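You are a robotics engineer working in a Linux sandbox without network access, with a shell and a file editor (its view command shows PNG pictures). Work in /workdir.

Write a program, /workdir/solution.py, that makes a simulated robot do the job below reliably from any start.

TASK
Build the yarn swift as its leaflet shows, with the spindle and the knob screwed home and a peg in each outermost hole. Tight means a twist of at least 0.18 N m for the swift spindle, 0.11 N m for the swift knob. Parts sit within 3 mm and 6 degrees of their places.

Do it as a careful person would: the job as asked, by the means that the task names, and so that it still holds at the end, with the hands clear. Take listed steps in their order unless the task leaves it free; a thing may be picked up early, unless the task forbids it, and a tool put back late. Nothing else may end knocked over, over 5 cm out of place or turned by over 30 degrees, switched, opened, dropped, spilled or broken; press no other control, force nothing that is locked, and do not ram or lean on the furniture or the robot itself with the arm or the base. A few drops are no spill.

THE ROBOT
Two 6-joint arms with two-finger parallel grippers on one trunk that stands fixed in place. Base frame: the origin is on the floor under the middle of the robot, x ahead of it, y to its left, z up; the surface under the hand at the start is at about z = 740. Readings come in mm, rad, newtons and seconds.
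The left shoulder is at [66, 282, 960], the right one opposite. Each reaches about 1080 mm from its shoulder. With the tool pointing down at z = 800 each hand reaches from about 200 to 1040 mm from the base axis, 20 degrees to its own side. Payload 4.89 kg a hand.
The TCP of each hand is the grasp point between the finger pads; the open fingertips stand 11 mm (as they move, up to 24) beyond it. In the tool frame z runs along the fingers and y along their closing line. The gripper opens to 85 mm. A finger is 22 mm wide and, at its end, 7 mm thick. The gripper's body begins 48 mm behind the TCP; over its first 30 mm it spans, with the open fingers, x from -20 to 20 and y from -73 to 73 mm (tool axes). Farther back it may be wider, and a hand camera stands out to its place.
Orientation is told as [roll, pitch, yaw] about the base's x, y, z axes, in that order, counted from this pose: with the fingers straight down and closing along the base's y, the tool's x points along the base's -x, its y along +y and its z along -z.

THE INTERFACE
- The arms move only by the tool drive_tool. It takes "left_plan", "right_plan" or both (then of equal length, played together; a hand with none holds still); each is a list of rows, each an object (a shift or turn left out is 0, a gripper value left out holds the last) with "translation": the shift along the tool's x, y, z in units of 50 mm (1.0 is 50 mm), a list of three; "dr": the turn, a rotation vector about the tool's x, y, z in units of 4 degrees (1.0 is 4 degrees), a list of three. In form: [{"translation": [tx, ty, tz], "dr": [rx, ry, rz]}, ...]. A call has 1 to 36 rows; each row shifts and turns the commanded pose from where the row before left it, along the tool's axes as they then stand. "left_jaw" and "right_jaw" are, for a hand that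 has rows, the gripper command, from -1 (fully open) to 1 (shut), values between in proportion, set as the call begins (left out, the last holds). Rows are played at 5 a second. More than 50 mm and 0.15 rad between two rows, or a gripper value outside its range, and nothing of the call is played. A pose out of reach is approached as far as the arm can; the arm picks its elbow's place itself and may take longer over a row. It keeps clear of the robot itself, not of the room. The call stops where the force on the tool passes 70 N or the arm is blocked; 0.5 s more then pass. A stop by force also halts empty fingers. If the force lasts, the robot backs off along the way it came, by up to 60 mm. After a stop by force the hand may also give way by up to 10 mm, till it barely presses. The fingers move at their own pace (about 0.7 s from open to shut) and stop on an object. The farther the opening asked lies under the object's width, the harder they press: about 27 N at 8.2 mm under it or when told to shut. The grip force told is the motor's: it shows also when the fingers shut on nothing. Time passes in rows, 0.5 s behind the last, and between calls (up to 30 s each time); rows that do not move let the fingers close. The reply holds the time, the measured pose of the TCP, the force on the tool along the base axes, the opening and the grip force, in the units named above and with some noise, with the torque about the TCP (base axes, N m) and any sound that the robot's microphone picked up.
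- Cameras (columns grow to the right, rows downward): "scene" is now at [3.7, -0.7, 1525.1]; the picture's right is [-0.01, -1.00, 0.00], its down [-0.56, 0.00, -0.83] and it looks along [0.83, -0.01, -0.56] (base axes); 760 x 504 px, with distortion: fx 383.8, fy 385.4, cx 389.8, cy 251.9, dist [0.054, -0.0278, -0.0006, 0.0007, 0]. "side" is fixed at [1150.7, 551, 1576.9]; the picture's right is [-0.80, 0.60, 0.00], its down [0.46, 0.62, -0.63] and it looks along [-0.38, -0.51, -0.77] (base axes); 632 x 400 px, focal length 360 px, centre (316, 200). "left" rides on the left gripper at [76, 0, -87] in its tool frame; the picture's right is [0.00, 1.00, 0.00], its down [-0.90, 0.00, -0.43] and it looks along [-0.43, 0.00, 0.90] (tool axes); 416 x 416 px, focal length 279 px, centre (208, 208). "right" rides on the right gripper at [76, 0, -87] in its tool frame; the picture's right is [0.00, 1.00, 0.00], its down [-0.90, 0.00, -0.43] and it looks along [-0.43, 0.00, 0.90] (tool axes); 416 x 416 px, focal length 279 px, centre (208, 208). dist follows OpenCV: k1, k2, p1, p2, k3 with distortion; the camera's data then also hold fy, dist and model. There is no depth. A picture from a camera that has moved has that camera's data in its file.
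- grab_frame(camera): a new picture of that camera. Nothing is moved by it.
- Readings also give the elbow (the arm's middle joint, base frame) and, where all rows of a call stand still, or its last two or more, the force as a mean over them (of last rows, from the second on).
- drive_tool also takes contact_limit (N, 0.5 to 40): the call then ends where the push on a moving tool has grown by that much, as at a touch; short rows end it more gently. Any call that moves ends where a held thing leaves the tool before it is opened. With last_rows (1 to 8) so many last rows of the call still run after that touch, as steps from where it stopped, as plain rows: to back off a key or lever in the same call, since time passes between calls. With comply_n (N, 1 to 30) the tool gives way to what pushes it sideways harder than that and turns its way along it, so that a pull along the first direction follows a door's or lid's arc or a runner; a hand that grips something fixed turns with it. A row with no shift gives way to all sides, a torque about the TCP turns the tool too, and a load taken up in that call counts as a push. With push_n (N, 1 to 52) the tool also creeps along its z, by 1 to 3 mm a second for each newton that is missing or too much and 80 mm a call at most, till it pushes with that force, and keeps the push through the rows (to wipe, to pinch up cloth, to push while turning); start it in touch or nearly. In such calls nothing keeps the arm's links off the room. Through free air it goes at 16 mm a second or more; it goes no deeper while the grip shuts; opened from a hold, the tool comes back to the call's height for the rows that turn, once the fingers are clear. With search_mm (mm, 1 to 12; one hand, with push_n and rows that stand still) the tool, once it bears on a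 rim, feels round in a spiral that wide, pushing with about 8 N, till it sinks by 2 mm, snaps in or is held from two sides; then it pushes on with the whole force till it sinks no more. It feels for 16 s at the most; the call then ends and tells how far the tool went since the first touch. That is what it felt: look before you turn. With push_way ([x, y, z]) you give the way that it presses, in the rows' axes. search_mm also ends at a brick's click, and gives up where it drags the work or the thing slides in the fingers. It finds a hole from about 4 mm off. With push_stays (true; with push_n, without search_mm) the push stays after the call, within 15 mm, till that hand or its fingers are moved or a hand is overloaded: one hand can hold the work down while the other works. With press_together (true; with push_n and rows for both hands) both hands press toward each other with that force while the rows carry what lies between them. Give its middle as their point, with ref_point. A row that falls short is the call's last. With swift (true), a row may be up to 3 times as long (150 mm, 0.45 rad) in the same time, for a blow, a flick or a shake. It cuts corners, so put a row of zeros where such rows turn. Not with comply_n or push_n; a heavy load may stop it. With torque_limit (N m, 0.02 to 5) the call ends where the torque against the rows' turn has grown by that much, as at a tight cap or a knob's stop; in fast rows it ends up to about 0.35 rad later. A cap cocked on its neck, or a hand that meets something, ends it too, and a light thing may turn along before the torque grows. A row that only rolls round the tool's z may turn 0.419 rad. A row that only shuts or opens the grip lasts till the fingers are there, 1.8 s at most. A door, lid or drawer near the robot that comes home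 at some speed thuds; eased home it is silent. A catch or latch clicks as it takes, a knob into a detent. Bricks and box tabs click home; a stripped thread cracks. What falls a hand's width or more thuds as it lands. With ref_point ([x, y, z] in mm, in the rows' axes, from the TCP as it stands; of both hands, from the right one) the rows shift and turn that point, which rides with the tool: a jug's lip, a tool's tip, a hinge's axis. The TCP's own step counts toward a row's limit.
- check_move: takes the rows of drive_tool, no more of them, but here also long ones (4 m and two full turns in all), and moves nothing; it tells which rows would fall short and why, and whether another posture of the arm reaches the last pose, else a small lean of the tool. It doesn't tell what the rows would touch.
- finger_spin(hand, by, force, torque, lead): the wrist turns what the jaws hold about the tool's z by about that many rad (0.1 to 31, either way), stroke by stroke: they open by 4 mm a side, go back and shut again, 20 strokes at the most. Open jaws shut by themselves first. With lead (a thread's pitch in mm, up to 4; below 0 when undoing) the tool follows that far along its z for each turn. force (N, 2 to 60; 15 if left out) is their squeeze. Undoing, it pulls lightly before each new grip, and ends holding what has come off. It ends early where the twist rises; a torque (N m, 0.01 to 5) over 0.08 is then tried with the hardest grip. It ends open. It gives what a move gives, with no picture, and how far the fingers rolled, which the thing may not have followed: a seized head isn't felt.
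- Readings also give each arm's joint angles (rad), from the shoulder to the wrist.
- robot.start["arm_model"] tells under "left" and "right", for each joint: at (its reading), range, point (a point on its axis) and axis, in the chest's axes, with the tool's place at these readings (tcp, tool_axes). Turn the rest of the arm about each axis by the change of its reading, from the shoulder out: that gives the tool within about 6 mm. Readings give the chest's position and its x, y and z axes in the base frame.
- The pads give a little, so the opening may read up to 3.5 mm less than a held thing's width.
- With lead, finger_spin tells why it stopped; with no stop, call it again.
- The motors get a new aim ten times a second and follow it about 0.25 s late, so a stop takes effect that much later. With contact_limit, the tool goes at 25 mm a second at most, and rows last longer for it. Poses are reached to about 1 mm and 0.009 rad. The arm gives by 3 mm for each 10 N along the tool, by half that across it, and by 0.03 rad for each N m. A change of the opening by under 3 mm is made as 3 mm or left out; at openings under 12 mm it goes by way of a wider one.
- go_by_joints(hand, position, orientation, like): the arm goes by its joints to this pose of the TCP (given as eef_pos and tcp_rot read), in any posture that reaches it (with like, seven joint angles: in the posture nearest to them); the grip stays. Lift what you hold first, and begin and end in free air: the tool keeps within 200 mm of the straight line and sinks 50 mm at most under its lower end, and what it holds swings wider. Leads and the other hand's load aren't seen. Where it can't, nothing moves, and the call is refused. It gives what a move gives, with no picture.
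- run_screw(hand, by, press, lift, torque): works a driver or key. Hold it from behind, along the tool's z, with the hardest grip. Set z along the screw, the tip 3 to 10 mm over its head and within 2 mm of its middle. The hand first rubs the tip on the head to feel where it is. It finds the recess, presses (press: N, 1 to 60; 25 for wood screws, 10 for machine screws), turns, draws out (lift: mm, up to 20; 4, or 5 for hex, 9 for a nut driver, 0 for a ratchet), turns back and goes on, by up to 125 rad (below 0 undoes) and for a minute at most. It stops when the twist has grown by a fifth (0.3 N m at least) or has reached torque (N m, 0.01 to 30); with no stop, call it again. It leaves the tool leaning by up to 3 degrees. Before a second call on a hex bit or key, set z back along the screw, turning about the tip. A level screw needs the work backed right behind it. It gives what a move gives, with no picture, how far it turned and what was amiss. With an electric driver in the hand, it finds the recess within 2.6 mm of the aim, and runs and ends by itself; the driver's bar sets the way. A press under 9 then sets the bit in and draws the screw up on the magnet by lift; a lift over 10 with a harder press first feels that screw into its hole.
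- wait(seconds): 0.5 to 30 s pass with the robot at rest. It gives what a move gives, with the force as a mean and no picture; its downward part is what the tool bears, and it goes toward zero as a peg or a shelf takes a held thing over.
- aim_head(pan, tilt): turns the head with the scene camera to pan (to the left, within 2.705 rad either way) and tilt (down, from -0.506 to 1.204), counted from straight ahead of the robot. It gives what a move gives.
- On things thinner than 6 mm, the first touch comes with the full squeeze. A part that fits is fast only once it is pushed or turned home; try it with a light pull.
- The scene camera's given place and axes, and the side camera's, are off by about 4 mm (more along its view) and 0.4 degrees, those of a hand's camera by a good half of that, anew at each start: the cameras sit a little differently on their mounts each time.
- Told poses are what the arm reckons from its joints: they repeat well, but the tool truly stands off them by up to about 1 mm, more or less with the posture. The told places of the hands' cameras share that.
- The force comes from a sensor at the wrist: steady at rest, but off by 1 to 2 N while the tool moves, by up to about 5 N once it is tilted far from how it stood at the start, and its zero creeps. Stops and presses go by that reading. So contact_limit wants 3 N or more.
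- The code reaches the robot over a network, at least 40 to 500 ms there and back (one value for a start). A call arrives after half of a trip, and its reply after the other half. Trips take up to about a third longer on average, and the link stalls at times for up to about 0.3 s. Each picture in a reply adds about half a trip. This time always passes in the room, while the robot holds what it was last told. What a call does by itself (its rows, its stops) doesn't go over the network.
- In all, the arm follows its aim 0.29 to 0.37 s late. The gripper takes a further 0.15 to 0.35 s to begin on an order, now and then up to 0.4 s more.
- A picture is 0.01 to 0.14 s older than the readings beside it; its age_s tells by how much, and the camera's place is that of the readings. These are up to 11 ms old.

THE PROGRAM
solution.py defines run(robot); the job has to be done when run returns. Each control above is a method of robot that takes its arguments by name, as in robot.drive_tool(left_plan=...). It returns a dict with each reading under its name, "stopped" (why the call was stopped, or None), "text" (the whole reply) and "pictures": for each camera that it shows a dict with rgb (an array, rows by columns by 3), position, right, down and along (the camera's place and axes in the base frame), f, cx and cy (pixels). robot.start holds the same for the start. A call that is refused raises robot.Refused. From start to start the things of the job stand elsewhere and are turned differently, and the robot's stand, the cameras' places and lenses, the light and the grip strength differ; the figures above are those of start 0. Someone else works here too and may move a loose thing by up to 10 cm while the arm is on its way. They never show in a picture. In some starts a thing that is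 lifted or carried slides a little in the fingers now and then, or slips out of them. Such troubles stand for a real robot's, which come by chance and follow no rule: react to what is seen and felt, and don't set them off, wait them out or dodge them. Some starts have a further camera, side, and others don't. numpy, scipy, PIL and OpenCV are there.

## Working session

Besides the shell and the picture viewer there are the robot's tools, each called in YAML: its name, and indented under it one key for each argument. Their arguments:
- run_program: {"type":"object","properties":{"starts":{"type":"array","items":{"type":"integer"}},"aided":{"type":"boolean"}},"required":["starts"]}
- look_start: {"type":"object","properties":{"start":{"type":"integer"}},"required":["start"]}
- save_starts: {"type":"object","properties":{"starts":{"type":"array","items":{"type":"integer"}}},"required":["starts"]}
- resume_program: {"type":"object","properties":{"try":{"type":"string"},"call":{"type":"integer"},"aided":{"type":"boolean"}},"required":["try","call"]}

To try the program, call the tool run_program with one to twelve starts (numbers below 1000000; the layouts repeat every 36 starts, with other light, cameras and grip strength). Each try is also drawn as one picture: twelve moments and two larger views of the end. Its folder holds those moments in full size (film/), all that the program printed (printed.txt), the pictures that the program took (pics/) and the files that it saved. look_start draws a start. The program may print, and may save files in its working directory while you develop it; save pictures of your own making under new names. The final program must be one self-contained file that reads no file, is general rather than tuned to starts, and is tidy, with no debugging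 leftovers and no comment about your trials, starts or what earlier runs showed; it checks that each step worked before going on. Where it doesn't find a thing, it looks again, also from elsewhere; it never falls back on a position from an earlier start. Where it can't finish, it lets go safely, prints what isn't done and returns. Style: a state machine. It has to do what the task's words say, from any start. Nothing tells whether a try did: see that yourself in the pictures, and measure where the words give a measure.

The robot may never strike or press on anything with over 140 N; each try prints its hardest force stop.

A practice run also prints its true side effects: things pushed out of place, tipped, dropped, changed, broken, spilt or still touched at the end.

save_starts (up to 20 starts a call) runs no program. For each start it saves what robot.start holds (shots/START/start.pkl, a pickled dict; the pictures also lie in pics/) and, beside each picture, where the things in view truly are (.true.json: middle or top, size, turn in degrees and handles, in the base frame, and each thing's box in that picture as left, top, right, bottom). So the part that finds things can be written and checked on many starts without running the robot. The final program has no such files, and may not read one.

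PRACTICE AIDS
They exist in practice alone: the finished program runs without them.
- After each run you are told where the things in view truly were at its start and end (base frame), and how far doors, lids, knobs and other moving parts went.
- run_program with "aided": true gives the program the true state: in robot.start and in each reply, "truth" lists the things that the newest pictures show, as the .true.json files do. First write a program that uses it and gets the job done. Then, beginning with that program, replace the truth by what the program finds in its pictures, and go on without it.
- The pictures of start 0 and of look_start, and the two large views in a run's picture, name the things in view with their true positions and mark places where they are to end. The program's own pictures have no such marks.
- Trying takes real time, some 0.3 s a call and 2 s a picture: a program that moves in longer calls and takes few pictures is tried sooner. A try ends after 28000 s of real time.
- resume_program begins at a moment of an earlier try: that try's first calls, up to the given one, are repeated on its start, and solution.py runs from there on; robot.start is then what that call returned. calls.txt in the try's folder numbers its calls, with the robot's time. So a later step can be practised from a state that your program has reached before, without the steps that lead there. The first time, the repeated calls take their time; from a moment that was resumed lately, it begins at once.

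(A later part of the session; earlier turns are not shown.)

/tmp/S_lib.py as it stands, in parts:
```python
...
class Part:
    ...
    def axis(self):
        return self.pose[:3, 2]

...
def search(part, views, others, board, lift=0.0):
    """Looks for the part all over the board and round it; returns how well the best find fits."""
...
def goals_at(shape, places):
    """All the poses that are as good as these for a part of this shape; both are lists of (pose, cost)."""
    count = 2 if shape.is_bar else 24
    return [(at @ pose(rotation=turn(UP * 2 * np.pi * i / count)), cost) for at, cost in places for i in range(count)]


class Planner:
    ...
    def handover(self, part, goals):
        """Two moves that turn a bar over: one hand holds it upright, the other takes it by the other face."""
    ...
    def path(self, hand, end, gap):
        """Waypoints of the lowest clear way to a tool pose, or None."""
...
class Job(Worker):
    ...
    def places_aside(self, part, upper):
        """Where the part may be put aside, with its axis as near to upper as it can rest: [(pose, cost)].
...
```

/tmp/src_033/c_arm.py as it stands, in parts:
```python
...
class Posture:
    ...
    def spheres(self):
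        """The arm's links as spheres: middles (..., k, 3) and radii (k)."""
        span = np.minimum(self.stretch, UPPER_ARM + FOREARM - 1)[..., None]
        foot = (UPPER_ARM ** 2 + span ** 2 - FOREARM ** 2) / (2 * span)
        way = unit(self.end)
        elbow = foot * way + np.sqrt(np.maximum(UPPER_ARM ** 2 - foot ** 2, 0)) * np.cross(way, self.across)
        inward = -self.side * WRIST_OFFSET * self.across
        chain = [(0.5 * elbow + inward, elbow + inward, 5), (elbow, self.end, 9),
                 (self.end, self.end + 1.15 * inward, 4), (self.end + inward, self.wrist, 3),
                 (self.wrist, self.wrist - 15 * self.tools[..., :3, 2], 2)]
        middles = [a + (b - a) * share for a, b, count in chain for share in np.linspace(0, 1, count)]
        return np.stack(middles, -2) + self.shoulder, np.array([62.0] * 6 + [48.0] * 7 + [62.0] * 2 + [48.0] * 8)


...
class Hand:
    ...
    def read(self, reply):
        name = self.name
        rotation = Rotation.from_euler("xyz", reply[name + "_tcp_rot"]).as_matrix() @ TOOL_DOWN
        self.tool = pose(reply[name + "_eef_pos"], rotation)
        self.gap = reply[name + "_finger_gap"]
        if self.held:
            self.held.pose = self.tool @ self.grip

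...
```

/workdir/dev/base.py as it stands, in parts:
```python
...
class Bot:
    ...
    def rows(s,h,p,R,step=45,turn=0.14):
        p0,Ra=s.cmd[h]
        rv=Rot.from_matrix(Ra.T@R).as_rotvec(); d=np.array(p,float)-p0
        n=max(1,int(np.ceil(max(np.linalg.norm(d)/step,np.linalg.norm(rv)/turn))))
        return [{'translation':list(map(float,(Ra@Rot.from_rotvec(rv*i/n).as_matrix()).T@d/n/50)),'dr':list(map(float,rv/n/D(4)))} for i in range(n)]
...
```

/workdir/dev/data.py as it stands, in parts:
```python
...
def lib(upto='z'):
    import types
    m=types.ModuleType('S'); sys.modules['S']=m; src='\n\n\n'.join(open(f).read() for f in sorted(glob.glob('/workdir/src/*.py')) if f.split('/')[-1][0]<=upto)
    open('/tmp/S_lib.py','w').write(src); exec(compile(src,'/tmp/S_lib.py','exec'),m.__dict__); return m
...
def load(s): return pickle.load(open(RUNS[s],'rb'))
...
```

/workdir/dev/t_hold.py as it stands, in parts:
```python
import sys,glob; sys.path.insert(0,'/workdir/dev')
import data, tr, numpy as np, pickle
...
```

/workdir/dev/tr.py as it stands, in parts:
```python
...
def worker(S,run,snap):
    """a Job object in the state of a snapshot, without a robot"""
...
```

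```bash
cd /workdir && export OMP_NUM_THREADS=1 OPENBLAS_NUM_THREADS=1 && cat > dev/t_hand.py <<'EOF'
import sys,glob; sys.path.insert(0,'/workdir/dev')
import data, tr, numpy as np, pickle, re, time
S=data.lib()
for f in sorted(glob.glob('/workdir/runs/0[23][24678]_start*/trace.pkl')):
    name=f.split('/')[-2]
    if name[:3] not in ('024','026','027','028','032'): continue
    txt=open(f[:-3]+'txt').read().split('\n')
    d=None
    for l in txt:
        if 'turn over' not in l: continue
        d=d or pickle.load(open(f,'rb')); c,v=map(int,re.match(r'\[c(\d+) v(\d+)',l).groups())
        sn=[s for s in d['snaps'] if s['call']<=c][-1]; j=tr.worker(S,None,sn); sc=j.scene
        for p,at in zip(sc.parts,d['views'][v]['poses']): p.pose=at
        part={'FOOT':[sc.foot],'CROSS_FOOT':[sc.cross_foot]}.get(sn['state']) or [a for a in sc.arms if a not in sc.built]
        up=S.UP*(1 if sn['state'] in('FOOT','LOWER_ARM') else -1)
        part=[p for p in part if p.axis@up<-0.7]
        if not part: print(name,sn['state'],'no part'); continue
        p=part[0]; m=j.planner.handover(p,S.goals_at(p.shape,j.places_aside(p,up)))
        print(name,sn['state'],None if m is None else (m[0].hand.name,round(m[0].cost,2),round(m[1].cost,2)),flush=True)
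EOF
timeout 560 python dev/t_hand.py > /tmp/hand_old.txt 2>&1 &
sleep 8
python - <<'EOF'
import sys; sys.path.insert(0,'/workdir/dev')
f='/workdir/src/c_arm.py'; s=open(f).read()
a="(self.end, self.end + 1.15 * inward, 4), (self.end + inward, self.wrist, 3),"
b="(self.end, self.end + 1.15 * inward, 4), (self.end + inward - 30 * self.link, self.wrist, 4),"
assert a in s; s=s.replace(a,b)
a="np.array([62.0] * 6 + [48.0] * 7 + [62.0] * 2 + [48.0] * 8)"
b="np.repeat([62.0, 56.0, 79.0, 48.0], [6, 7, 2, 9])"
assert a in s; s=s.replace(a,b)
open(f,'w').write(s)
EOF
timeout 560 python dev/t_hold.py > /tmp/hold_new.txt 2>&1; cut -c1-145 /tmp/hold_new.txt; wait; cat /tmp/hand_old.txt
```

```text
60 [0, 1, 2, 3, 4, 5, 6, 7, 8, 9, 10, 11, 12, 13, 14, 15, 16, 17, 18, 19, 20, 21, 22, 23, 24, 25, 26, 27, 28, 29, 30, 31, 32, 33, 34, 35]
024_start0     r c1.4/1.6 lean45 shaft202 end158 w1 158 w2 138                | r c3.0/3.1 lean52 shaft160 end114 w1 109 w2 101               
024_start11    r c1.4/1.9 lean45 shaft196 end153 w1 153 w2 132                | r c3.0/3.7 lean58 shaft133 end89 w1 89 w2 64                  
024_start13    r c1.4/inf lean45 shaft195 end154 w1 154 w2 133                | r c2.9/inf lean58 shaft128 end90 w1 90 w2 64                  
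024_start14    r c1.5/inf lean52 shaft163 end121 w1 121 w2 98                 | r c3.2/inf lean58 shaft137 end96 w1 96 w2 72                  
024_start2     r c1.4/inf lean45 shaft193 end153 w1 155 w2 135                | r c3.0/inf lean58 shaft126 end90 w1 90 w2 65                  
024_start29    r c1.5/inf lean45 shaft182 end140 w1 149 w2 134                | r c3.2/inf lean58 shaft135 end97 w1 97 w2 74                  
024_start3     l c1.4/1.4 lean45 shaft206 end159 w1 159 w2 140                | r c3.0/3.0 lean58 shaft138 end91 w1 91 w2 66                  
024_start5     r c1.4/1.5 lean45 shaft203 end158 w1 158 w2 139                | r c2.9/3.2 lean58 shaft136 end91 w1 91 w2 66                  
024_start6     r c1.6/inf lean45 shaft193 end153 w1 153 w2 132                | r c3.4/inf lean58 shaft126 end89 w1 89 w2 64                  
024_start7     r c1.4/inf lean45 shaft174 end133 w1 148 w2 134                | r c3.3/inf lean52 shaft145 end109 w1 112 w2 95                
024_start8     l c1.4/1.6 lean45 shaft202 end157 w1 157 w2 138                | l c3.1/3.2 lean58 shaft135 end91 w1 91 w2 66                  
024_start9     r c1.4/2.1 lean45 shaft196 end156 w1 156 w2 135                | r c3.0/3.8 lean58 shaft133 end90 w1 90 w2 65                  
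026_start40    r c1.4/1.6 lean45 shaft198 end153 w1 153 w2 132                | r c3.1/3.3 lean58 shaft135 end89 w1 89 w2 64                  
026_start54    l c1.4/2.3 lean45 shaft195 end153 w1 153 w2 132                | l c3.0/inf lean58 shaft129 end89 w1 89 w2 64                  
026_start56    r c1.5/inf lean45 shaft205 end166 w1 166 w2 148                | r c3.1/inf lean58 shaft136 end95 w1 95 w2 71                  
026_start58    r c1.4/2.2 lean45 shaft197 end155 w1 155 w2 134                | r c3.0/3.9 lean58 shaft131 end90 w1 90 w2 64                  
026_start60    r c1.4/inf lean45 shaft198 end154 w1 152 w2 137               
026_start61    r c1.4/1.5 lean45 shaft203 end158 w1 158 w2 138                | r c3.0/3.1 lean58 shaft136 end91 w1 91 w2 66                  
026_start62    l c1.4/2.1 lean45 shaft196 end154 w1 154 w2 134                | l c3.0/3.9 lean58 shaft132 end90 w1 90 w2 64                  
026_start64    l c1.5/2.1 lean45 shaft196 end153 w1 153 w2 132                | l c3.2/4.1 lean58 shaft131 end89 w1 89 w2 64                  
026_start66    l c1.4/1.5 lean45 shaft203 end158 w1 158 w2 138                | l c3.0/3.1 lean58 shaft137 end91 w1 91 w2 66                  
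026_start67    r c1.4/2.0 lean45 shaft196 end153 w1 153 w2 131                | r c3.0/3.9 lean58 shaft132 end88 w1 90 w2 65                  
026_start68    r c1.4/inf lean45 shaft196 end155 w1 155 w2 134                | r c3.0/inf lean58 shaft130 end90 w1 90 w2 65                  
026_start69    l c1.4/1.5 lean45 shaft205 end160 w1 160 w2 141                | l c3.1/3.1 lean58 shaft137 end91 w1 91 w2 67                  
027_start60    r c1.5/inf lean52 shaft158 end121 w1 121 w2 98                 | r c3.1/inf lean58 shaft129 end85 w1 92 w2 68                  
027_start70    r c1.5/1.6 lean45 shaft200 end159 w1 159 w2 139                | r c3.3/3.3 lean58 shaft136 end92 w1 92 w2 67                  
027_start71    r c1.8/inf lean45 shaft197 end159 w1 159 w2 139                | r c3.5/inf lean58 shaft132 end91 w1 91 w2 66                  
027_start73    l c1.4/1.5 lean45 shaft200 end153 w1 153 w2 132                | r c3.2/3.2 lean58 shaft138 end92 w1 92 w2 67                  
027_start76    r c1.4/1.4 lean45 shaft202 end158 w1 158 w2 139                | r c3.0/3.1 lean58 shaft137 end91 w1 91 w2 66                  
027_start82    r c1.4/1.4 lean45 shaft204 end158 w1 158 w2 139                | l c3.0/3.0 lean58 shaft140 end93 w1 93 w2 68                  
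027_start84    r c1.4/2.3 lean45 shaft198 end156 w1 156 w2 136                | r c3.0/inf lean58 shaft131 end90 w1 90 w2 65                  
027_start87    r c1.6/inf lean52 shaft165 end122 w1 125 w2 103                | r c3.0/inf lean58 shaft132 end93 w1 93 w2 69                  
027_start88    r c1.4/inf lean45 shaft192 end154 w1 154 w2 133                | r c3.0/inf lean58 shaft125 end90 w1 90 w2 64                  
027_start89    r c1.4/1.7 lean45 shaft197 end154 w1 154 w2 133                | r c2.8/3.5 lean58 shaft134 end90 w1 90 w2 64                  
027_start91    r c1.5/1.6 lean45 shaft204 end163 w1 163 w2 145                | r c3.1/3.3 lean58 shaft138 end93 w1 93 w2 69                  
027_start93    r c1.4/1.9 lean45 shaft196 end153 w1 153 w2 131                | r c3.0/3.9 lean58 shaft133 end86 w1 90 w2 64                  
028_start102   l c1.4/1.5 lean45 shaft203 end158 w1 158 w2 138                | l c2.9/3.1 lean58 shaft136 end91 w1 91 w2 66                  
028_start103   r c1.4/2.0 lean45 shaft196 end153 w1 153 w2 131                | r c3.0/3.9 lean58 shaft132 end90 w1 89 w2 65                  
028_start104   r c1.4/2.4 lean45 shaft197 end155 w1 155 w2 135                | r c3.0/inf lean58 shaft131 end90 w1 90 w2 65                  
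028_start105   l c1.4/1.5 lean45 shaft204 end160 w1 160 w2 141                | r c3.1/3.1 lean58 shaft138 end92 w1 92 w2 67                  
028_start111   l c1.4/1.4 lean45 shaft206 end159 w1 159 w2 140                | l c3.0/3.0 lean58 shaft138 end91 w1 91 w2 66                  
028_start113   
028_start116   l c1.4/1.6 lean45 shaft202 end157 w1 157 w2 138                | l c3.1/3.3 lean58 shaft135 end91 w1 91 w2 66                  
028_start117   r c1.4/2.1 lean45 shaft196 end155 w1 155 w2 135                | r c3.0/3.9 lean58 shaft132 end90 w1 90 w2 65                  
028_start119   r c1.4/1.9 lean45 shaft196 end153 w1 153 w2 132                | r c3.1/3.7 lean58 shaft133 end89 w1 89 w2 64                  
028_start73    l c1.5/1.5 lean45 shaft200 end153 w1 153 w2 132                | l c3.2/3.2 lean58 shaft137 end89 w1 89 w2 64                  
028_start93    r c1.4/1.9 lean45 shaft196 end153 w1 153 w2 131                | r c3.0/3.9 lean58 shaft130 end90 w1 90 w2 64                  
028_start99    r c1.4/inf lean45 shaft194 end155 w1 155 w2 134                | r c3.0/inf lean58 shaft130 end90 w1 90 w2 64                  
032_start113   r c1.4/1.5 lean45 shaft204 end158 w1 158 w2 139                | r c3.0/3.1 lean58 shaft136 end91 w1 91 w2 66                  
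032_start120   r c1.4/2.3 lean45 shaft198 end156 w1 156 w2 136                | r c3.0/inf lean58 shaft131 end90 w1 90 w2 65                  
032_start121   r c1.4/inf lean45 shaft195 end154 w1 154 w2 133                | r c3.0/inf lean58 shaft129 end92 w1 79 w2 62                  
032_start122   r c1.5/inf lean52 shaft163 end121 w1 121 w2 97                 | r c3.3/inf lean58 shaft136 end93 w1 93 w2 69                  
032_start123   r c1.5/inf lean45 shaft198 end162 w1 162 w2 144                | r c3.1/inf lean58 shaft133 end93 w1 93 w2 69                  
032_start125   r c1.4/1.7 lean45 shaft197 end154 w1 154 w2 134                | r c3.0/3.5 lean58 shaft134 end90 w1 90 w2 64                  
032_start126   l c1.4/2.3 lean45 shaft195 end153 w1 153 w2 132                | l c3.1/inf lean58 shaft129 end89 w1 89 w2 64                  
032_start128   r c1.5/inf lean45 shaft205 end166 w1 166 w2 149                | r c3.1/inf lean58 shaft136 end95 w1 95 w2 71                  
032_start130   r c1.4/2.2 lean45 shaft197 end155 w1 155 w2 134                | r c3.0/4.0 lean58 shaft131 end90 w1 90 w2 64                  
032_start131   r c1.4/1.6 lean45 shaft203 end158 w1 158 w2 139                | r c3.0/3.3 lean58 shaft135 end91 w1 91 w2 66                  
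032_start133   r c1.4/1.5 lean45 shaft204 end158 w1 158 w2 138                | r c3.0/3.1 lean58 shaft136 end91 w1 91 w2 66                  
032_start137   r c1.5/inf lean45 shaft181 end139 w1 127 w2 133                | r c3.2/inf lean58 shaft135 end97 w1 97 w2 74                  
024_start8 LOWER_ARM ('right', np.float64(5.18), np.float64(5.61))
```

```bash
cd /workdir && export OMP_NUM_THREADS=1 OPENBLAS_NUM_THREADS=1 && diff -r /tmp/src_033 src; cmp solution.py /tmp/solution_033.py && echo same; grep -c "turn over" runs/*/trace.txt | grep -v ":0"; cat /tmp/hand_old.txt; timeout 500 python dev/t_hand.py
```

```text
diff -r /tmp/src_033/c_arm.py src/c_arm.py
83c83
<                  (self.end, self.end + 1.15 * inward, 4), (self.end + inward, self.wrist, 3),
---
>                  (self.end, self.end + 1.15 * inward, 4), (self.end + inward - 30 * self.link, self.wrist, 4),
86c86
<         return np.stack(middles, -2) + self.shoulder, np.array([62.0] * 6 + [48.0] * 7 + [62.0] * 2 + [48.0] * 8)
---
>         return np.stack(middles, -2) + self.shoulder, np.repeat([62.0, 56.0, 79.0, 48.0], [6, 7, 2, 9])
same
runs/022_start15/trace.txt:2
runs/024_start8/trace.txt:1
024_start8 LOWER_ARM ('right', np.float64(5.18), np.float64(5.61))
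024_start8 LOWER_ARM ('right', np.float64(5.18), np.float64(5.61))
```

```bash
cd /workdir && cat runs/02[4678]_*/trace.txt runs/032_*/trace.txt | grep "   spin" | sed -E "s/.*'by': (-?[0-9]+)[^>]*> /\1 /; s/ -?[0-9.]+ z [0-9.]+$//" | sort | uniq -c | sort -rn; cat runs/02[4678]_*/trace.txt runs/032_*/trace.txt | grep -E "   STOP|HEARD" | sed -E 's/^\[[^]]*\] +//; s/row [0-9]+/row N/' | cut -c1-170 | sort | uniq -c | sort -rn
```

```text
    116 28 None
     60 20 None
     60 14 the twist at the wrist rose to the torque asked for
     58 6 None
     57 20 the twist at the wrist rose to the torque asked for
      1 28 the twist at the wrist rose to the torque asked for
      1 28 the arm was blocked (forearm on something outside); the commanded pose is now the measured one
     14 STOP stopped in row N (left hand): the held thing left the tool; the commanded pose is now the measured one
      4 STOP stopped in row N (right hand): the held thing left the tool; the commanded pose is now the measured one
      2 HEARD thud
```

View /workdir/runs/033_start154/film.png

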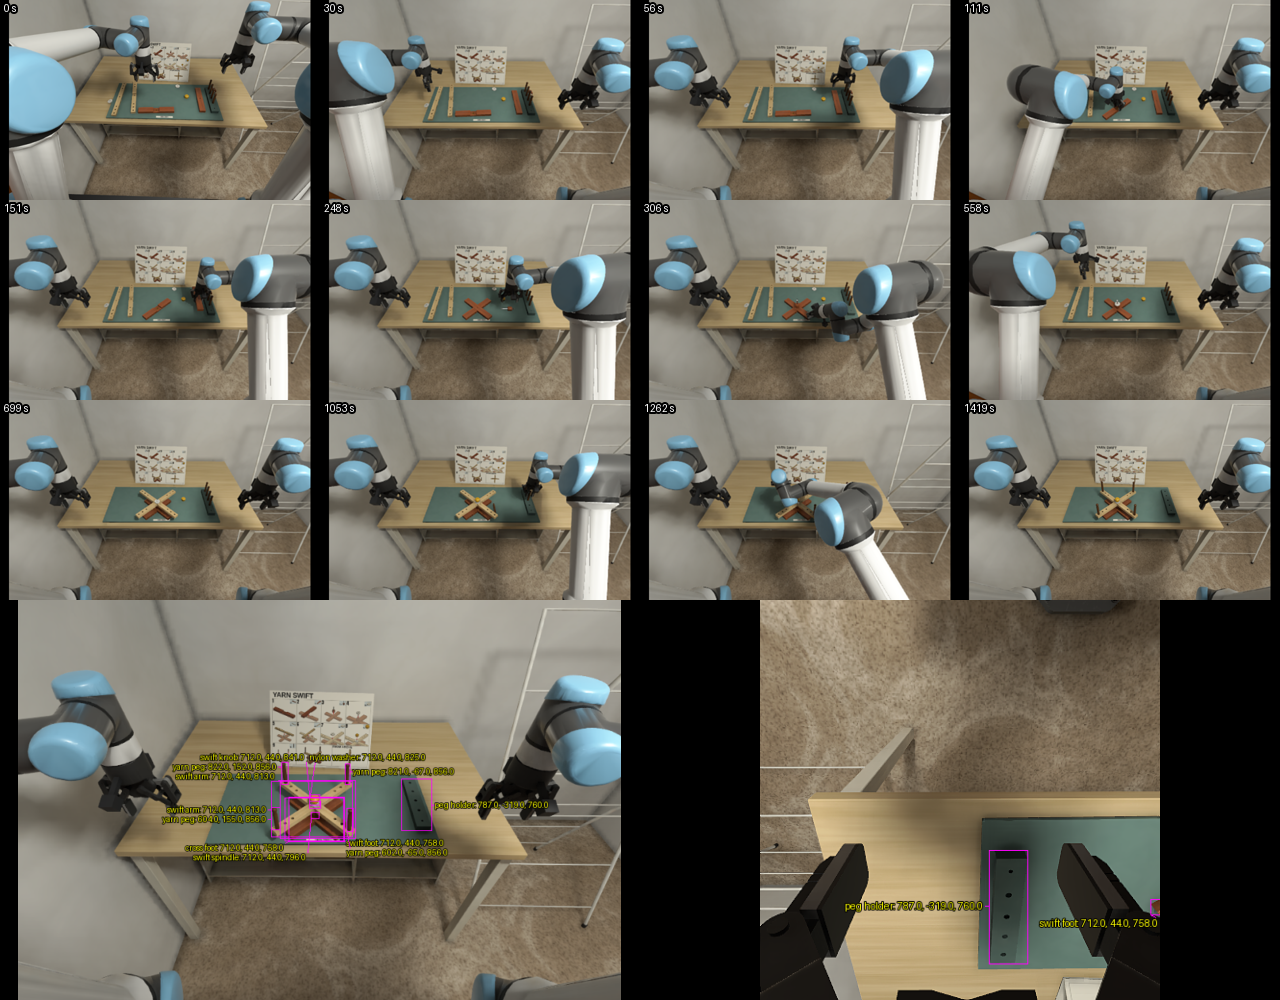

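```bash
cd /workdir && awk '$2>1020 && $2<1215' runs/033_start154/calls.txt | awk '{printf "%s:%s:%s ", $1,$2,substr($4,1,4)}'; echo; python - <<'EOF'
import cv2,glob,numpy as np
calls=[l.split() for l in open('/workdir/runs/033_start154/calls.txt')]
grabs=[c for c in calls if c[3]=='grab_frame']
fs=sorted(glob.glob('/workdir/runs/033_start154/pics/*.png'),key=lambda f:int(f.split('/')[-1].split('_')[0]))
fs=[f for f in fs if not f.split('/')[-1].startswith('000')]
print(len(fs),len(grabs))
fs=fs[-len(grabs):]
sel=[(f,g) for f,g in zip(fs,grabs) if 1040<float(g[1])<1215]
ims=[]
for f,g in sel[:30]:
    im=cv2.resize(cv2.imread(f),(300,300),interpolation=cv2.INTER_AREA); cv2.putText(im,f"{f.split('/')[-1][:-4]} t{g[1]}",(4,14),0,0.45,(0,255,255),1); ims.append(im)
while len(ims)%6: ims.append(ims[0]*0)
cv2.imwrite('/workdir/view/m.png',np.vstack([np.hstack(ims[i:i+6]) for i in range(0,len(ims),6)]))
EOF
```

```text
335:1022.0:driv 336:1022.1:grab 337:1023.8:driv 338:1023.9:grab 339:1027.3:driv 340:1030.2:driv 341:1030.3:grab 342:1031.9:driv 343:1032.0:grab 344:1034.2:driv 345:1034.3:grab 346:1035.9:driv 347:1036.1:grab 348:1041.1:driv 349:1041.2:grab 350:1045.4:driv 351:1045.5:grab 352:1048.7:driv 353:1048.9:grab 354:1050.1:driv 355:1052.7:driv 356:1054.0:driv 357:1055.8:driv 358:1059.5:driv 359:1059.7:grab 360:1061.2:driv 361:1061.3:grab 362:1063.0:driv 363:1064.2:driv 364:1067.3:driv 365:1068.9:driv 366:1072.1:driv 367:1073.4:driv 368:1074.7:driv 369:1076.7:driv 370:1078.5:driv 371:1078.6:grab 372:1082.8:driv 373:1083.0:grab 374:1085.2:driv 375:1085.3:grab 376:1089.5:driv 377:1089.6:grab 378:1121.5:driv 379:1121.7:grab 380:1123.0:driv 381:1125.6:driv 382:1127.3:driv 383:1129.1:driv 384:1130.6:driv 385:1132.2:driv 386:1135.2:driv 387:1138.9:driv 388:1139.0:grab 389:1140.6:driv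 390:1140.7:grab 391:1142.8:driv 392:1142.9:grab 393:1144.5:driv 394:1144.6:grab 395:1147.8:driv 396:1151.6:driv 397:1151.7:grab 398:1153.3:driv 399:1153.4:grab 400:1155.4:driv 401:1155.5:grab 402:1157.1:driv 403:1157.2:grab 404:1161.0:driv 405:1161.1:grab 406:1165.3:driv 407:1165.4:grab 408:1198.4:driv 409:1206.4:driv 410:1208.1:driv 411:1208.3:grab 412:1209.6:driv 413:1212.2:driv 414:1213.9:driv 
158 158
```

View /workdir/view/m.png

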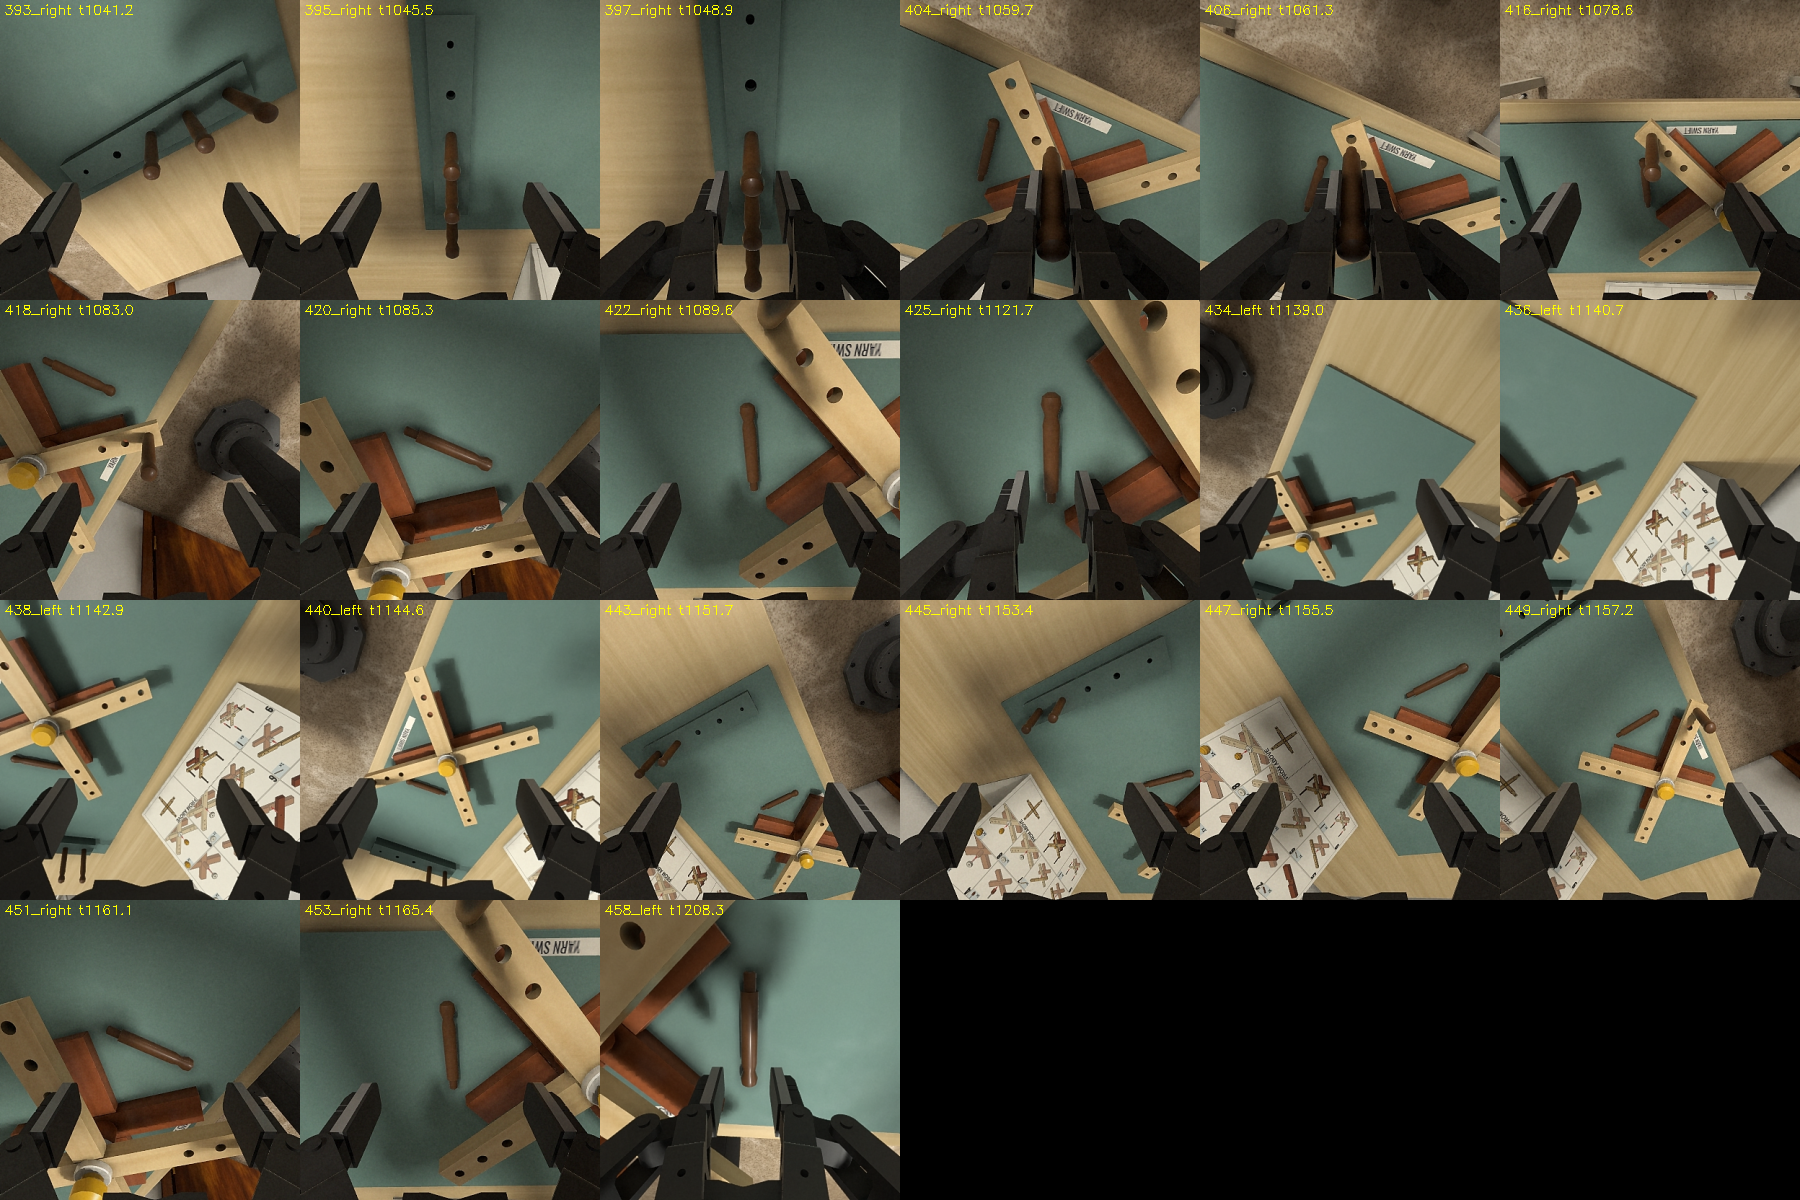

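```bash
cd /workdir && awk '$2>955 && $2<1024' runs/033_start154/calls.txt | awk '{printf "%s:%s:%s ", $1,$2,substr($4,1,4)}'; echo; python - <<'EOF'
import cv2,glob,numpy as np
calls=[l.split() for l in open('/workdir/runs/033_start154/calls.txt')]
grabs=[c for c in calls if c[3]=='grab_frame']
fs=sorted(glob.glob('/workdir/runs/033_start154/pics/*.png'),key=lambda f:int(f.split('/')[-1].split('_')[0]))
fs=[f for f in fs if not f.split('/')[-1].startswith('000')]
sel=[(f,g) for f,g in zip(fs,grabs) if 960<float(g[1])<1012]
ims=[]
for f,g in sel[-8:]:
    im=cv2.imread(f); cv2.putText(im,f"{f.split('/')[-1][:-4]} t{g[1]}",(4,14),0,0.45,(0,255,255),1); ims.append(im)
while len(ims)%4: ims.append(ims[0]*0)
cv2.imwrite('/workdir/view/m.png',np.vstack([np.hstack(ims[i:i+4]) for i in range(0,len(ims),4)]))
EOF
```

```text
299:956.7:driv 300:957.8:driv 301:961.4:driv 302:961.6:grab 303:965.8:driv 304:965.9:grab 305:969.9:driv 306:970.0:grab 307:973.4:driv 308:973.6:grab 309:977.8:driv 310:977.9:grab 311:981.0:driv 312:981.2:grab 313:982.4:driv 314:984.9:driv 315:986.3:driv 316:988.0:driv 317:991.8:driv 318:991.9:grab 319:993.5:driv 320:993.6:grab 321:995.2:driv 322:998.3:driv 323:1000.5:driv 324:1001.8:driv 325:1003.5:driv 326:1005.2:driv 327:1005.3:grab 328:1009.5:driv 329:1009.6:grab 330:1015.2:driv 331:1018.2:driv 332:1018.3:grab 333:1019.9:driv 334:1020.0:grab 335:1022.0:driv 336:1022.1:grab 337:1023.8:driv 338:1023.9:grab 
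```

View /workdir/view/m.png

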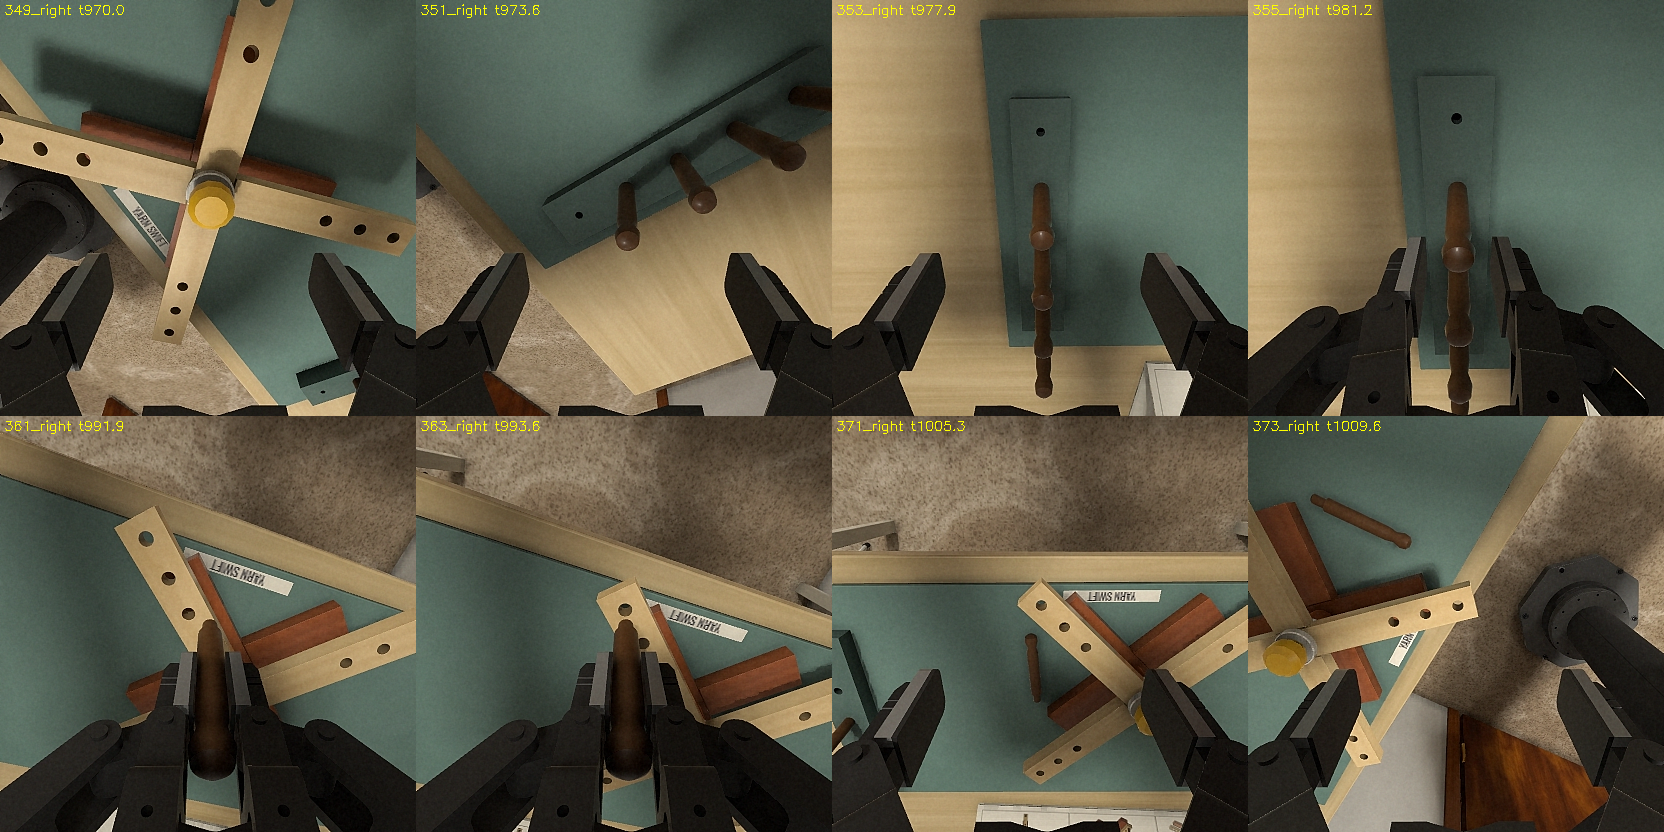

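```bash
cd /workdir && cat > solution.py <<'EOF'
import pickle
def run(robot):
    s = robot.start
    print(s['text'])
    for cam in ('right', 'scene'):
        r = robot.grab_frame(camera=cam)
        print([(t['name'], t['centre'], t.get('tilt'), t.get('yaw')) for t in r['truth'] if 'peg' in t['name'] or 'arm' in t['name']])
    try: robot.grab_frame(camera='side')
    except robot.Refused as e: print(e)
    print(robot.wait(seconds=1)['text'])
EOF
```

```text
(no output)
```

resume_program:
  try: "033_start154"
  call: 323
  aided: true

```text
start 154: the program ran to its end; ended at 1003 s after 4 calls; force stops 0; side effects: swift peg0 is still touched; picture: runs/035_start154/film.png
truly, at the start (base frame, mm): swift foot middle [668.0, 71.0, 758.0], turned 93.0 degrees; cross foot middle [787.0, -239.0, 758.0], turned 1.0 degrees; nylon washer middle [749.0, 409.0, 749.0], turned 95.0 degrees; nylon washer middle [934.0, -83.0, 753.0], turned -23.0 degrees; swift arm middle [808.0, 244.0, 757.0], turned -173.0 degrees; swift arm middle [781.0, 346.0, 757.0], turned 1.0 degrees; yarn peg middle [737.0, -320.0, 806.0], turned -89.0 degrees; yarn peg middle [787.0, -319.0, 806.0], turned -89.0 degrees; yarn peg middle [837.0, -319.0, 806.0], turned -89.0 degrees; yarn peg middle [887.0, -318.0, 806.0], turned -89.0 degrees; swift spindle middle [897.0, -360.0, 764.0], turned 1.0 degrees; swift knob middle [807.0, -145.0, 760.0], turned 55.0 degrees; yarn swift project board middle [784.0, 16.0, 744.0], turned -89.0 degrees; peg holder middle [787.0, -319.0, 760.0], turned -89.0 degrees
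truly, at the end (base frame, mm): swift foot middle [711.0, 43.0, 758.0], turned 134.0 degrees; cross foot middle [712.0, 43.0, 758.0], turned 45.0 degrees; nylon washer middle [711.0, 43.0, 825.0], turned 49.0 degrees; swift arm middle [711.0, 43.0, 814.0], turned 135.0 degrees; swift arm middle [711.0, 43.0, 814.0], turned 45.0 degrees; yarn peg middle [602.0, -66.0, 861.0], turned -70.0 degrees; yarn peg middle [787.0, -319.0, 806.0], turned -89.0 degrees; yarn peg middle [837.0, -319.0, 806.0], turned -89.0 degrees; yarn peg middle [887.0, -318.0, 806.0], turned -89.0 degrees; swift spindle middle [711.0, 43.0, 796.0], turned 41.0 degrees; swift knob middle [711.0, 43.0, 841.0], turned 68.0 degrees; yarn swift project board middle [784.0, 16.0, 744.0], turned -89.0 degrees; peg holder middle [787.0, -319.0, 760.0], turned -89.0 degrees
time: 1000.5
left_eef_pos: [481.5, 399.8, 1020.6]
left_tcp_rot: [0.005, 0.008, -0.002]
left_wrist_force: [1.0, -0.4, 1.2]
left_wrist_torque: [0.05, 0.15, 0.0]
left_finger_gap: 0.0
left_gripper_force: 23.3
left_joint angles: [-0.271, -0.171, 0.0, 2.04, 1.862, 1.58, -0.271]
left_elbow: [-8.1, 394.1, 1379.0]
right_eef_pos: [602.4, -65.4, 883.9]
right_tcp_rot: [-0.005, 0.056, 0.33]
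right_wrist_force: [-0.3, -0.6, 3.5]
right_wrist_torque: [-0.02, 0.05, 0.01]
right_finger_gap: 14.0
right_gripper_force: 28.8
right_joint angles: [0.372, 0.517, 0.0, 1.587, 2.047, 1.573, 0.042]
right_elbow: [253.1, -336.9, 1330.1]
right joints allow a turn about the tool's z of: [2.967, -2.967]
chest position: [-0.1, 0.1, 960.0]
chest axes: [[1.0, 0.0, 0.0001], [0.0, 1.0, 0.0], [-0.0001, 0.0, 1.0]]
head pan, tilt: [0.002, 0.75]
[('swift arm', [711.0, 43.0, 814.0], 3, 135.0), ('swift arm', [711.0, 43.0, 814.0], 177, 45.0), ('yarn peg', [601.0, -66.0, 861.0], 3, -70.0), ('yarn peg', [787.0, -319.0, 806.0], 0, -89.0), ('yarn peg', [837.0, -319.0, 806.0], 0, -89.0), ('yarn peg', [887.0, -318.0, 806.0], 0, -89.0), ('peg holder', [787.0, -319.0, 760.0], 0, -89.0)]
[('swift arm', [711.0, 43.0, 814.0], 3, 135.0), ('swift arm', [711.0, 43.0, 814.0], 177, 45.0), ('yarn peg', [601.0, -66.0, 861.0], 3, -70.0), ('yarn peg', [787.0, -319.0, 806.0], 0, -89.0), ('yarn peg', [837.0, -319.0, 806.0], 0, -89.0), ('yarn peg', [887.0, -318.0, 806.0], 0, -89.0), ('peg holder', [787.0, -319.0, 760.0], 0, -89.0)]
time: 1002.6
left_eef_pos: [481.5, 399.8, 1020.6]
left_tcp_rot: [0.005, 0.008, -0.002]
left_wrist_force: [1.0, -0.2, 1.0]
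left_mean force: [0.96, -0.54, 1.12]
left_wrist_torque: [0.02, 0.14, 0.0]
left_finger_gap: 0.0
left_gripper_force: 23.5
left_joint angles: [-0.271, -0.171, 0.0, 2.04, 1.862, 1.58, -0.271]
left_elbow: [-8.1, 394.1, 1379.0]
right_eef_pos: [602.4, -65.4, 883.8]
right_tcp_rot: [-0.005, 0.054, 0.33]
right_wrist_force: [0.0, 0.0, 3.4]
right_mean force: [-0.17, -0.26, 3.53]
right_wrist_torque: [-0.08, 0.06, 0.02]
right_finger_gap: 14.0
right_gripper_force: 28.6
right_joint angles: [0.372, 0.517, 0.0, 1.587, 2.047, 1.573, 0.042]
right_elbow: [253.1, -336.9, 1330.1]
chest position: [-0.1, 0.1, 960.0]
chest axes: [[1.0, 0.0, 0.0001], [0.0, 1.0, 0.0], [-0.0001, 0.0, 1.0]]
head pan, tilt: [0.002, 0.75]
```

```bash
cd /workdir && cp /tmp/solution_033.py solution.py && ls runs/035_start154/pics && python - <<'EOF'
import cv2,glob,numpy as np,json
fs=sorted(glob.glob('/workdir/runs/035_start154/pics/*.png'))
ims=[]
for f in fs:
    im=cv2.imread(f); j=json.load(open(f[:-3]+'json'))
    d=np.array([602,-66,835.])-j['position']; z=d@j['along']
    x,y=int(j['cx']+j['f']*(d@j['right'])/z),int(j['cy']+j['f']*(d@j['down'])/z)
    h=100 if 'right' in f else 50
    im=np.pad(im,((h,h),(h,h),(0,0)))[y:y+2*h,x:x+2*h]
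    ims.append(cv2.resize(im,(600,600),interpolation=cv2.INTER_CUBIC))
cv2.imwrite('/workdir/view/m.png',np.hstack(ims))
EOF
```

```text
369_right.json
369_right.png
370_scene.json
370_scene.png
371_side.json
371_side.png
```

View /workdir/view/m.png

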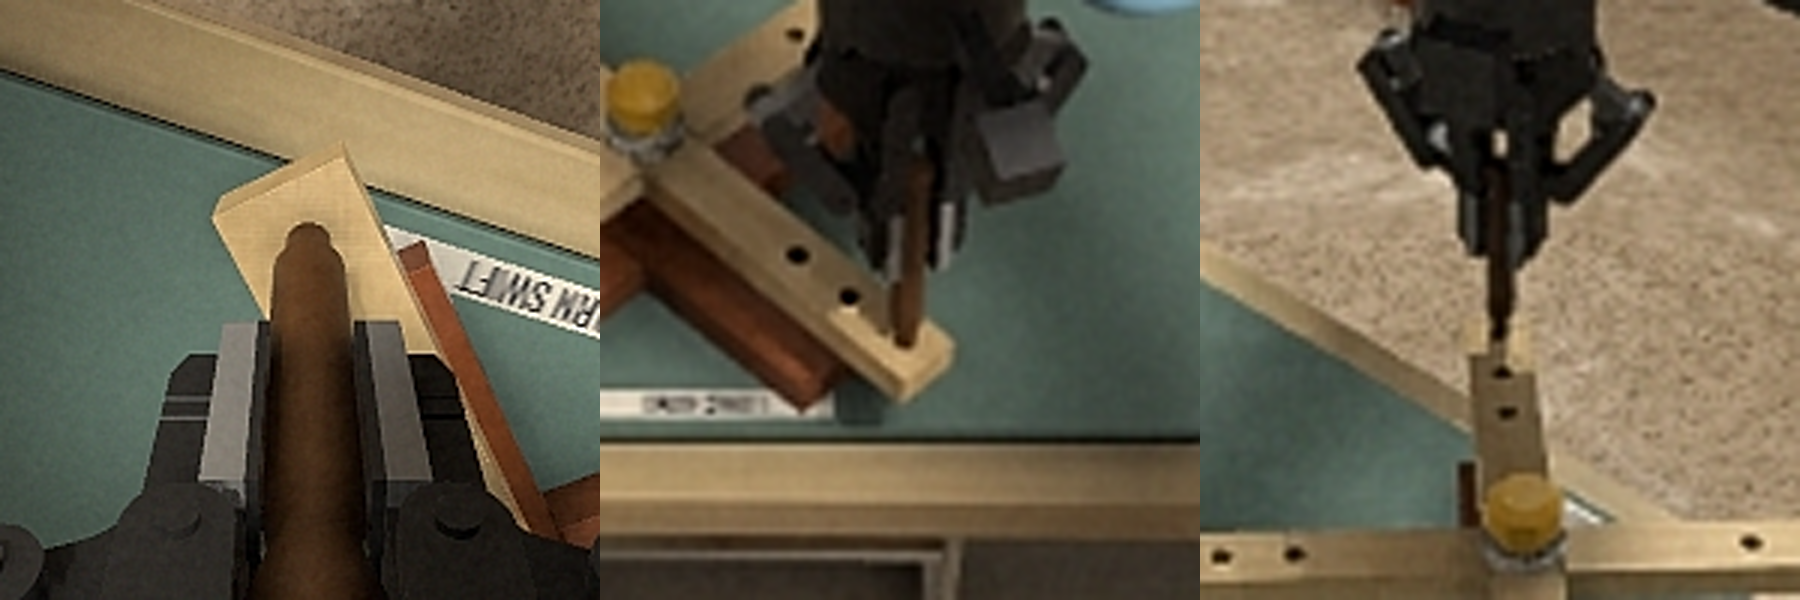

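```bash
cd /workdir && python - <<'EOF'
import glob,re,collections
H=collections.Counter(); rows=[]
for f in sorted(glob.glob('runs/0[23][24678]_start*/trace.txt')):
    name=f.split('/')[1]
    if name[:3] not in ('024','026','027','028','032'): continue
    st=None; cur=None
    for l in open(f):
        m=re.search(r'== (\w+)',l)
        if m: st=m.group(1)
        if st!='PEGS': continue
        c=int(re.match(r'\[c(\d+)',l).group(1)) if l.startswith('[c') else 0
        m=re.search(r'aimed err .* at \[.* ([\d.]+) *\]',l)
        if m: cur=dict(level=float(m.group(1))-18,low=[],c=c)
        m=re.search(r'lower to ([\d.]+): touched (\w+) z ([\d.]+)',l)
        if m and cur: cur['low'].append((m.group(2)=='True',round(float(m.group(3))-cur['level'],1))); cur['c']=c
        m=re.search(r'came down (\w+) (-?[\d.]+)',l)
        if m and cur:
            cur['sway']=c>cur['c']; cur['ok']=m.group(1)=='True'; cur['end']=float(m.group(2)); cur['name']=name; rows.append(cur); cur=None
print(len(rows))
import numpy as np
print('levels',np.percentile([r['level'] for r in rows],[0,5,50,95,100]))
a=[r for r in rows if not r['sway']]
print('no sway',len(a),collections.Counter((r['low'][-1][0],round(r['end'])) for r in a))
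for r in rows:
    if r['sway'] or r['low'][-1][0]: print(r['name'],round(r['level'],1),r['low'],r['sway'],r['ok'],r['end'])
EOF
```

```text
239
levels [853.6 855.6 856.5 857.4 858.1]
no sway 194 Counter({(False, -4): 144, (False, -3): 33, (False, -5): 13, (True, 3): 3, (True, 2): 1})
024_start11 856.7 [(False, 8.4), (True, 5.1)] True True -2.6
024_start13 856.3 [(False, 8.7), (True, 5.0)] True True -2.0
024_start6 856.3 [(False, 8.9), (True, 8.5)] True False 8.0
024_start6 856.1 [(False, 9.5), (True, 9.7)] True False 9.3
024_start6 856.2 [(False, 9.6), (True, 9.5)] True False 9.2
024_start6 856.0 [(False, 9.4), (True, 9.5)] True False 9.2
024_start8 856.8 [(False, 7.2), (True, 4.0)] True True -5.5
024_start9 856.5 [(False, 7.8), (True, 5.2)] True True -4.5
026_start54 857.2 [(False, 8.5), (True, 2.7)] False True 2.7
026_start56 856.6 [(False, 6.9), (True, 4.7)] True False 4.0
026_start56 855.8 [(False, 7.5), (True, 4.5)] True True -4.6
026_start58 857.5 [(False, 7.9), (True, 3.2)] True True -5.5
026_start61 856.4 [(False, 8.2), (True, 3.8)] True True -5.0
026_start64 856.3 [(False, 8.2), (True, 6.2)] True True -3.1
026_start67 856.4 [(False, 9.4), (True, 4.8)] True True -3.1
026_start68 856.9 [(False, 8.4), (True, 4.5)] True False 3.7
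027_start60 856.5 [(False, 7.9), (True, 4.0)] True True -4.5
027_start70 856.5 [(False, 8.7), (True, 4.8)] True True -3.7
027_start71 856.4 [(False, 9.4), (True, 3.7)] True True -4.5
027_start73 856.2 [(False, 7.9), (True, 6.1)] True True -0.6
027_start76 856.7 [(False, 7.5), (True, 2.7)] False True 2.7
027_start82 856.3 [(False, 7.9), (True, 4.2)] True True -2.3
027_start82 856.4 [(False, 8.2), (True, 4.6)] True True -4.5
027_start84 856.4 [(False, 8.7), (True, 4.8)] True True -3.3
027_start87 855.8 [(False, 8.1), (True, 6.6)] True True -1.3
027_start87 855.5 [(False, 9.0), (True, 6.0)] True True -3.8
027_start89 855.9 [(False, 8.4), (True, 5.4)] True True -0.9
027_start91 855.9 [(False, 7.9), (True, 4.5)] True True -5.5
027_start93 857.1 [(False, 8.3), (True, 2.5)] False True 2.5
028_start103 856.5 [(False, 8.8), (True, 4.4)] True True -4.9
028_start104 856.0 [(False, 8.1), (True, 4.8)] True True -5.8
028_start104 857.5 [(False, 7.6), (True, 3.2)] True True -6.1
028_start116 855.6 [(False, 8.2), (True, 5.8)] True True -0.2
028_start117 856.5 [(False, 8.4), (True, 5.0)] True True -4.9
028_start73 857.1 [(False, 8.5), (True, 3.7)] True True -3.4
028_start99 857.4 [(False, 7.9), (True, 3.2)] True True -5.6
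032_start121 855.2 [(False, 7.5), (True, 5.4)] True True -4.1
032_start122 856.5 [(False, 8.2), (True, 3.0)] True True -2.8
032_start125 856.5 [(False, 8.1), (True, 4.5)] True True -4.7
032_start126 856.4 [(False, 7.7), (True, 5.0)] True True -3.9
032_start128 858.0 [(False, 7.9), (True, 5.3)] True False 4.4
032_start128 857.1 [(False, 8.1), (True, 5.6)] True True -3.3
032_start128 856.6 [(False, 8.5), (True, 4.9)] True False 3.9
032_start128 855.6 [(False, 7.9), (True, 5.5)] True True -5.9
032_start130 856.5 [(False, 8.3), (True, 3.9)] True True -5.1
032_start131 857.0 [(False, 7.7), (True, 2.9)] False True 2.9
032_start133 857.0 [(False, 7.8), (True, 3.3)] True True -5.0
032_start133 853.6 [(False, 8.9), (True, 8.7)] True False 8.1
032_start137 856.4 [(False, 7.5), (True, 4.1)] True True -5.5
```

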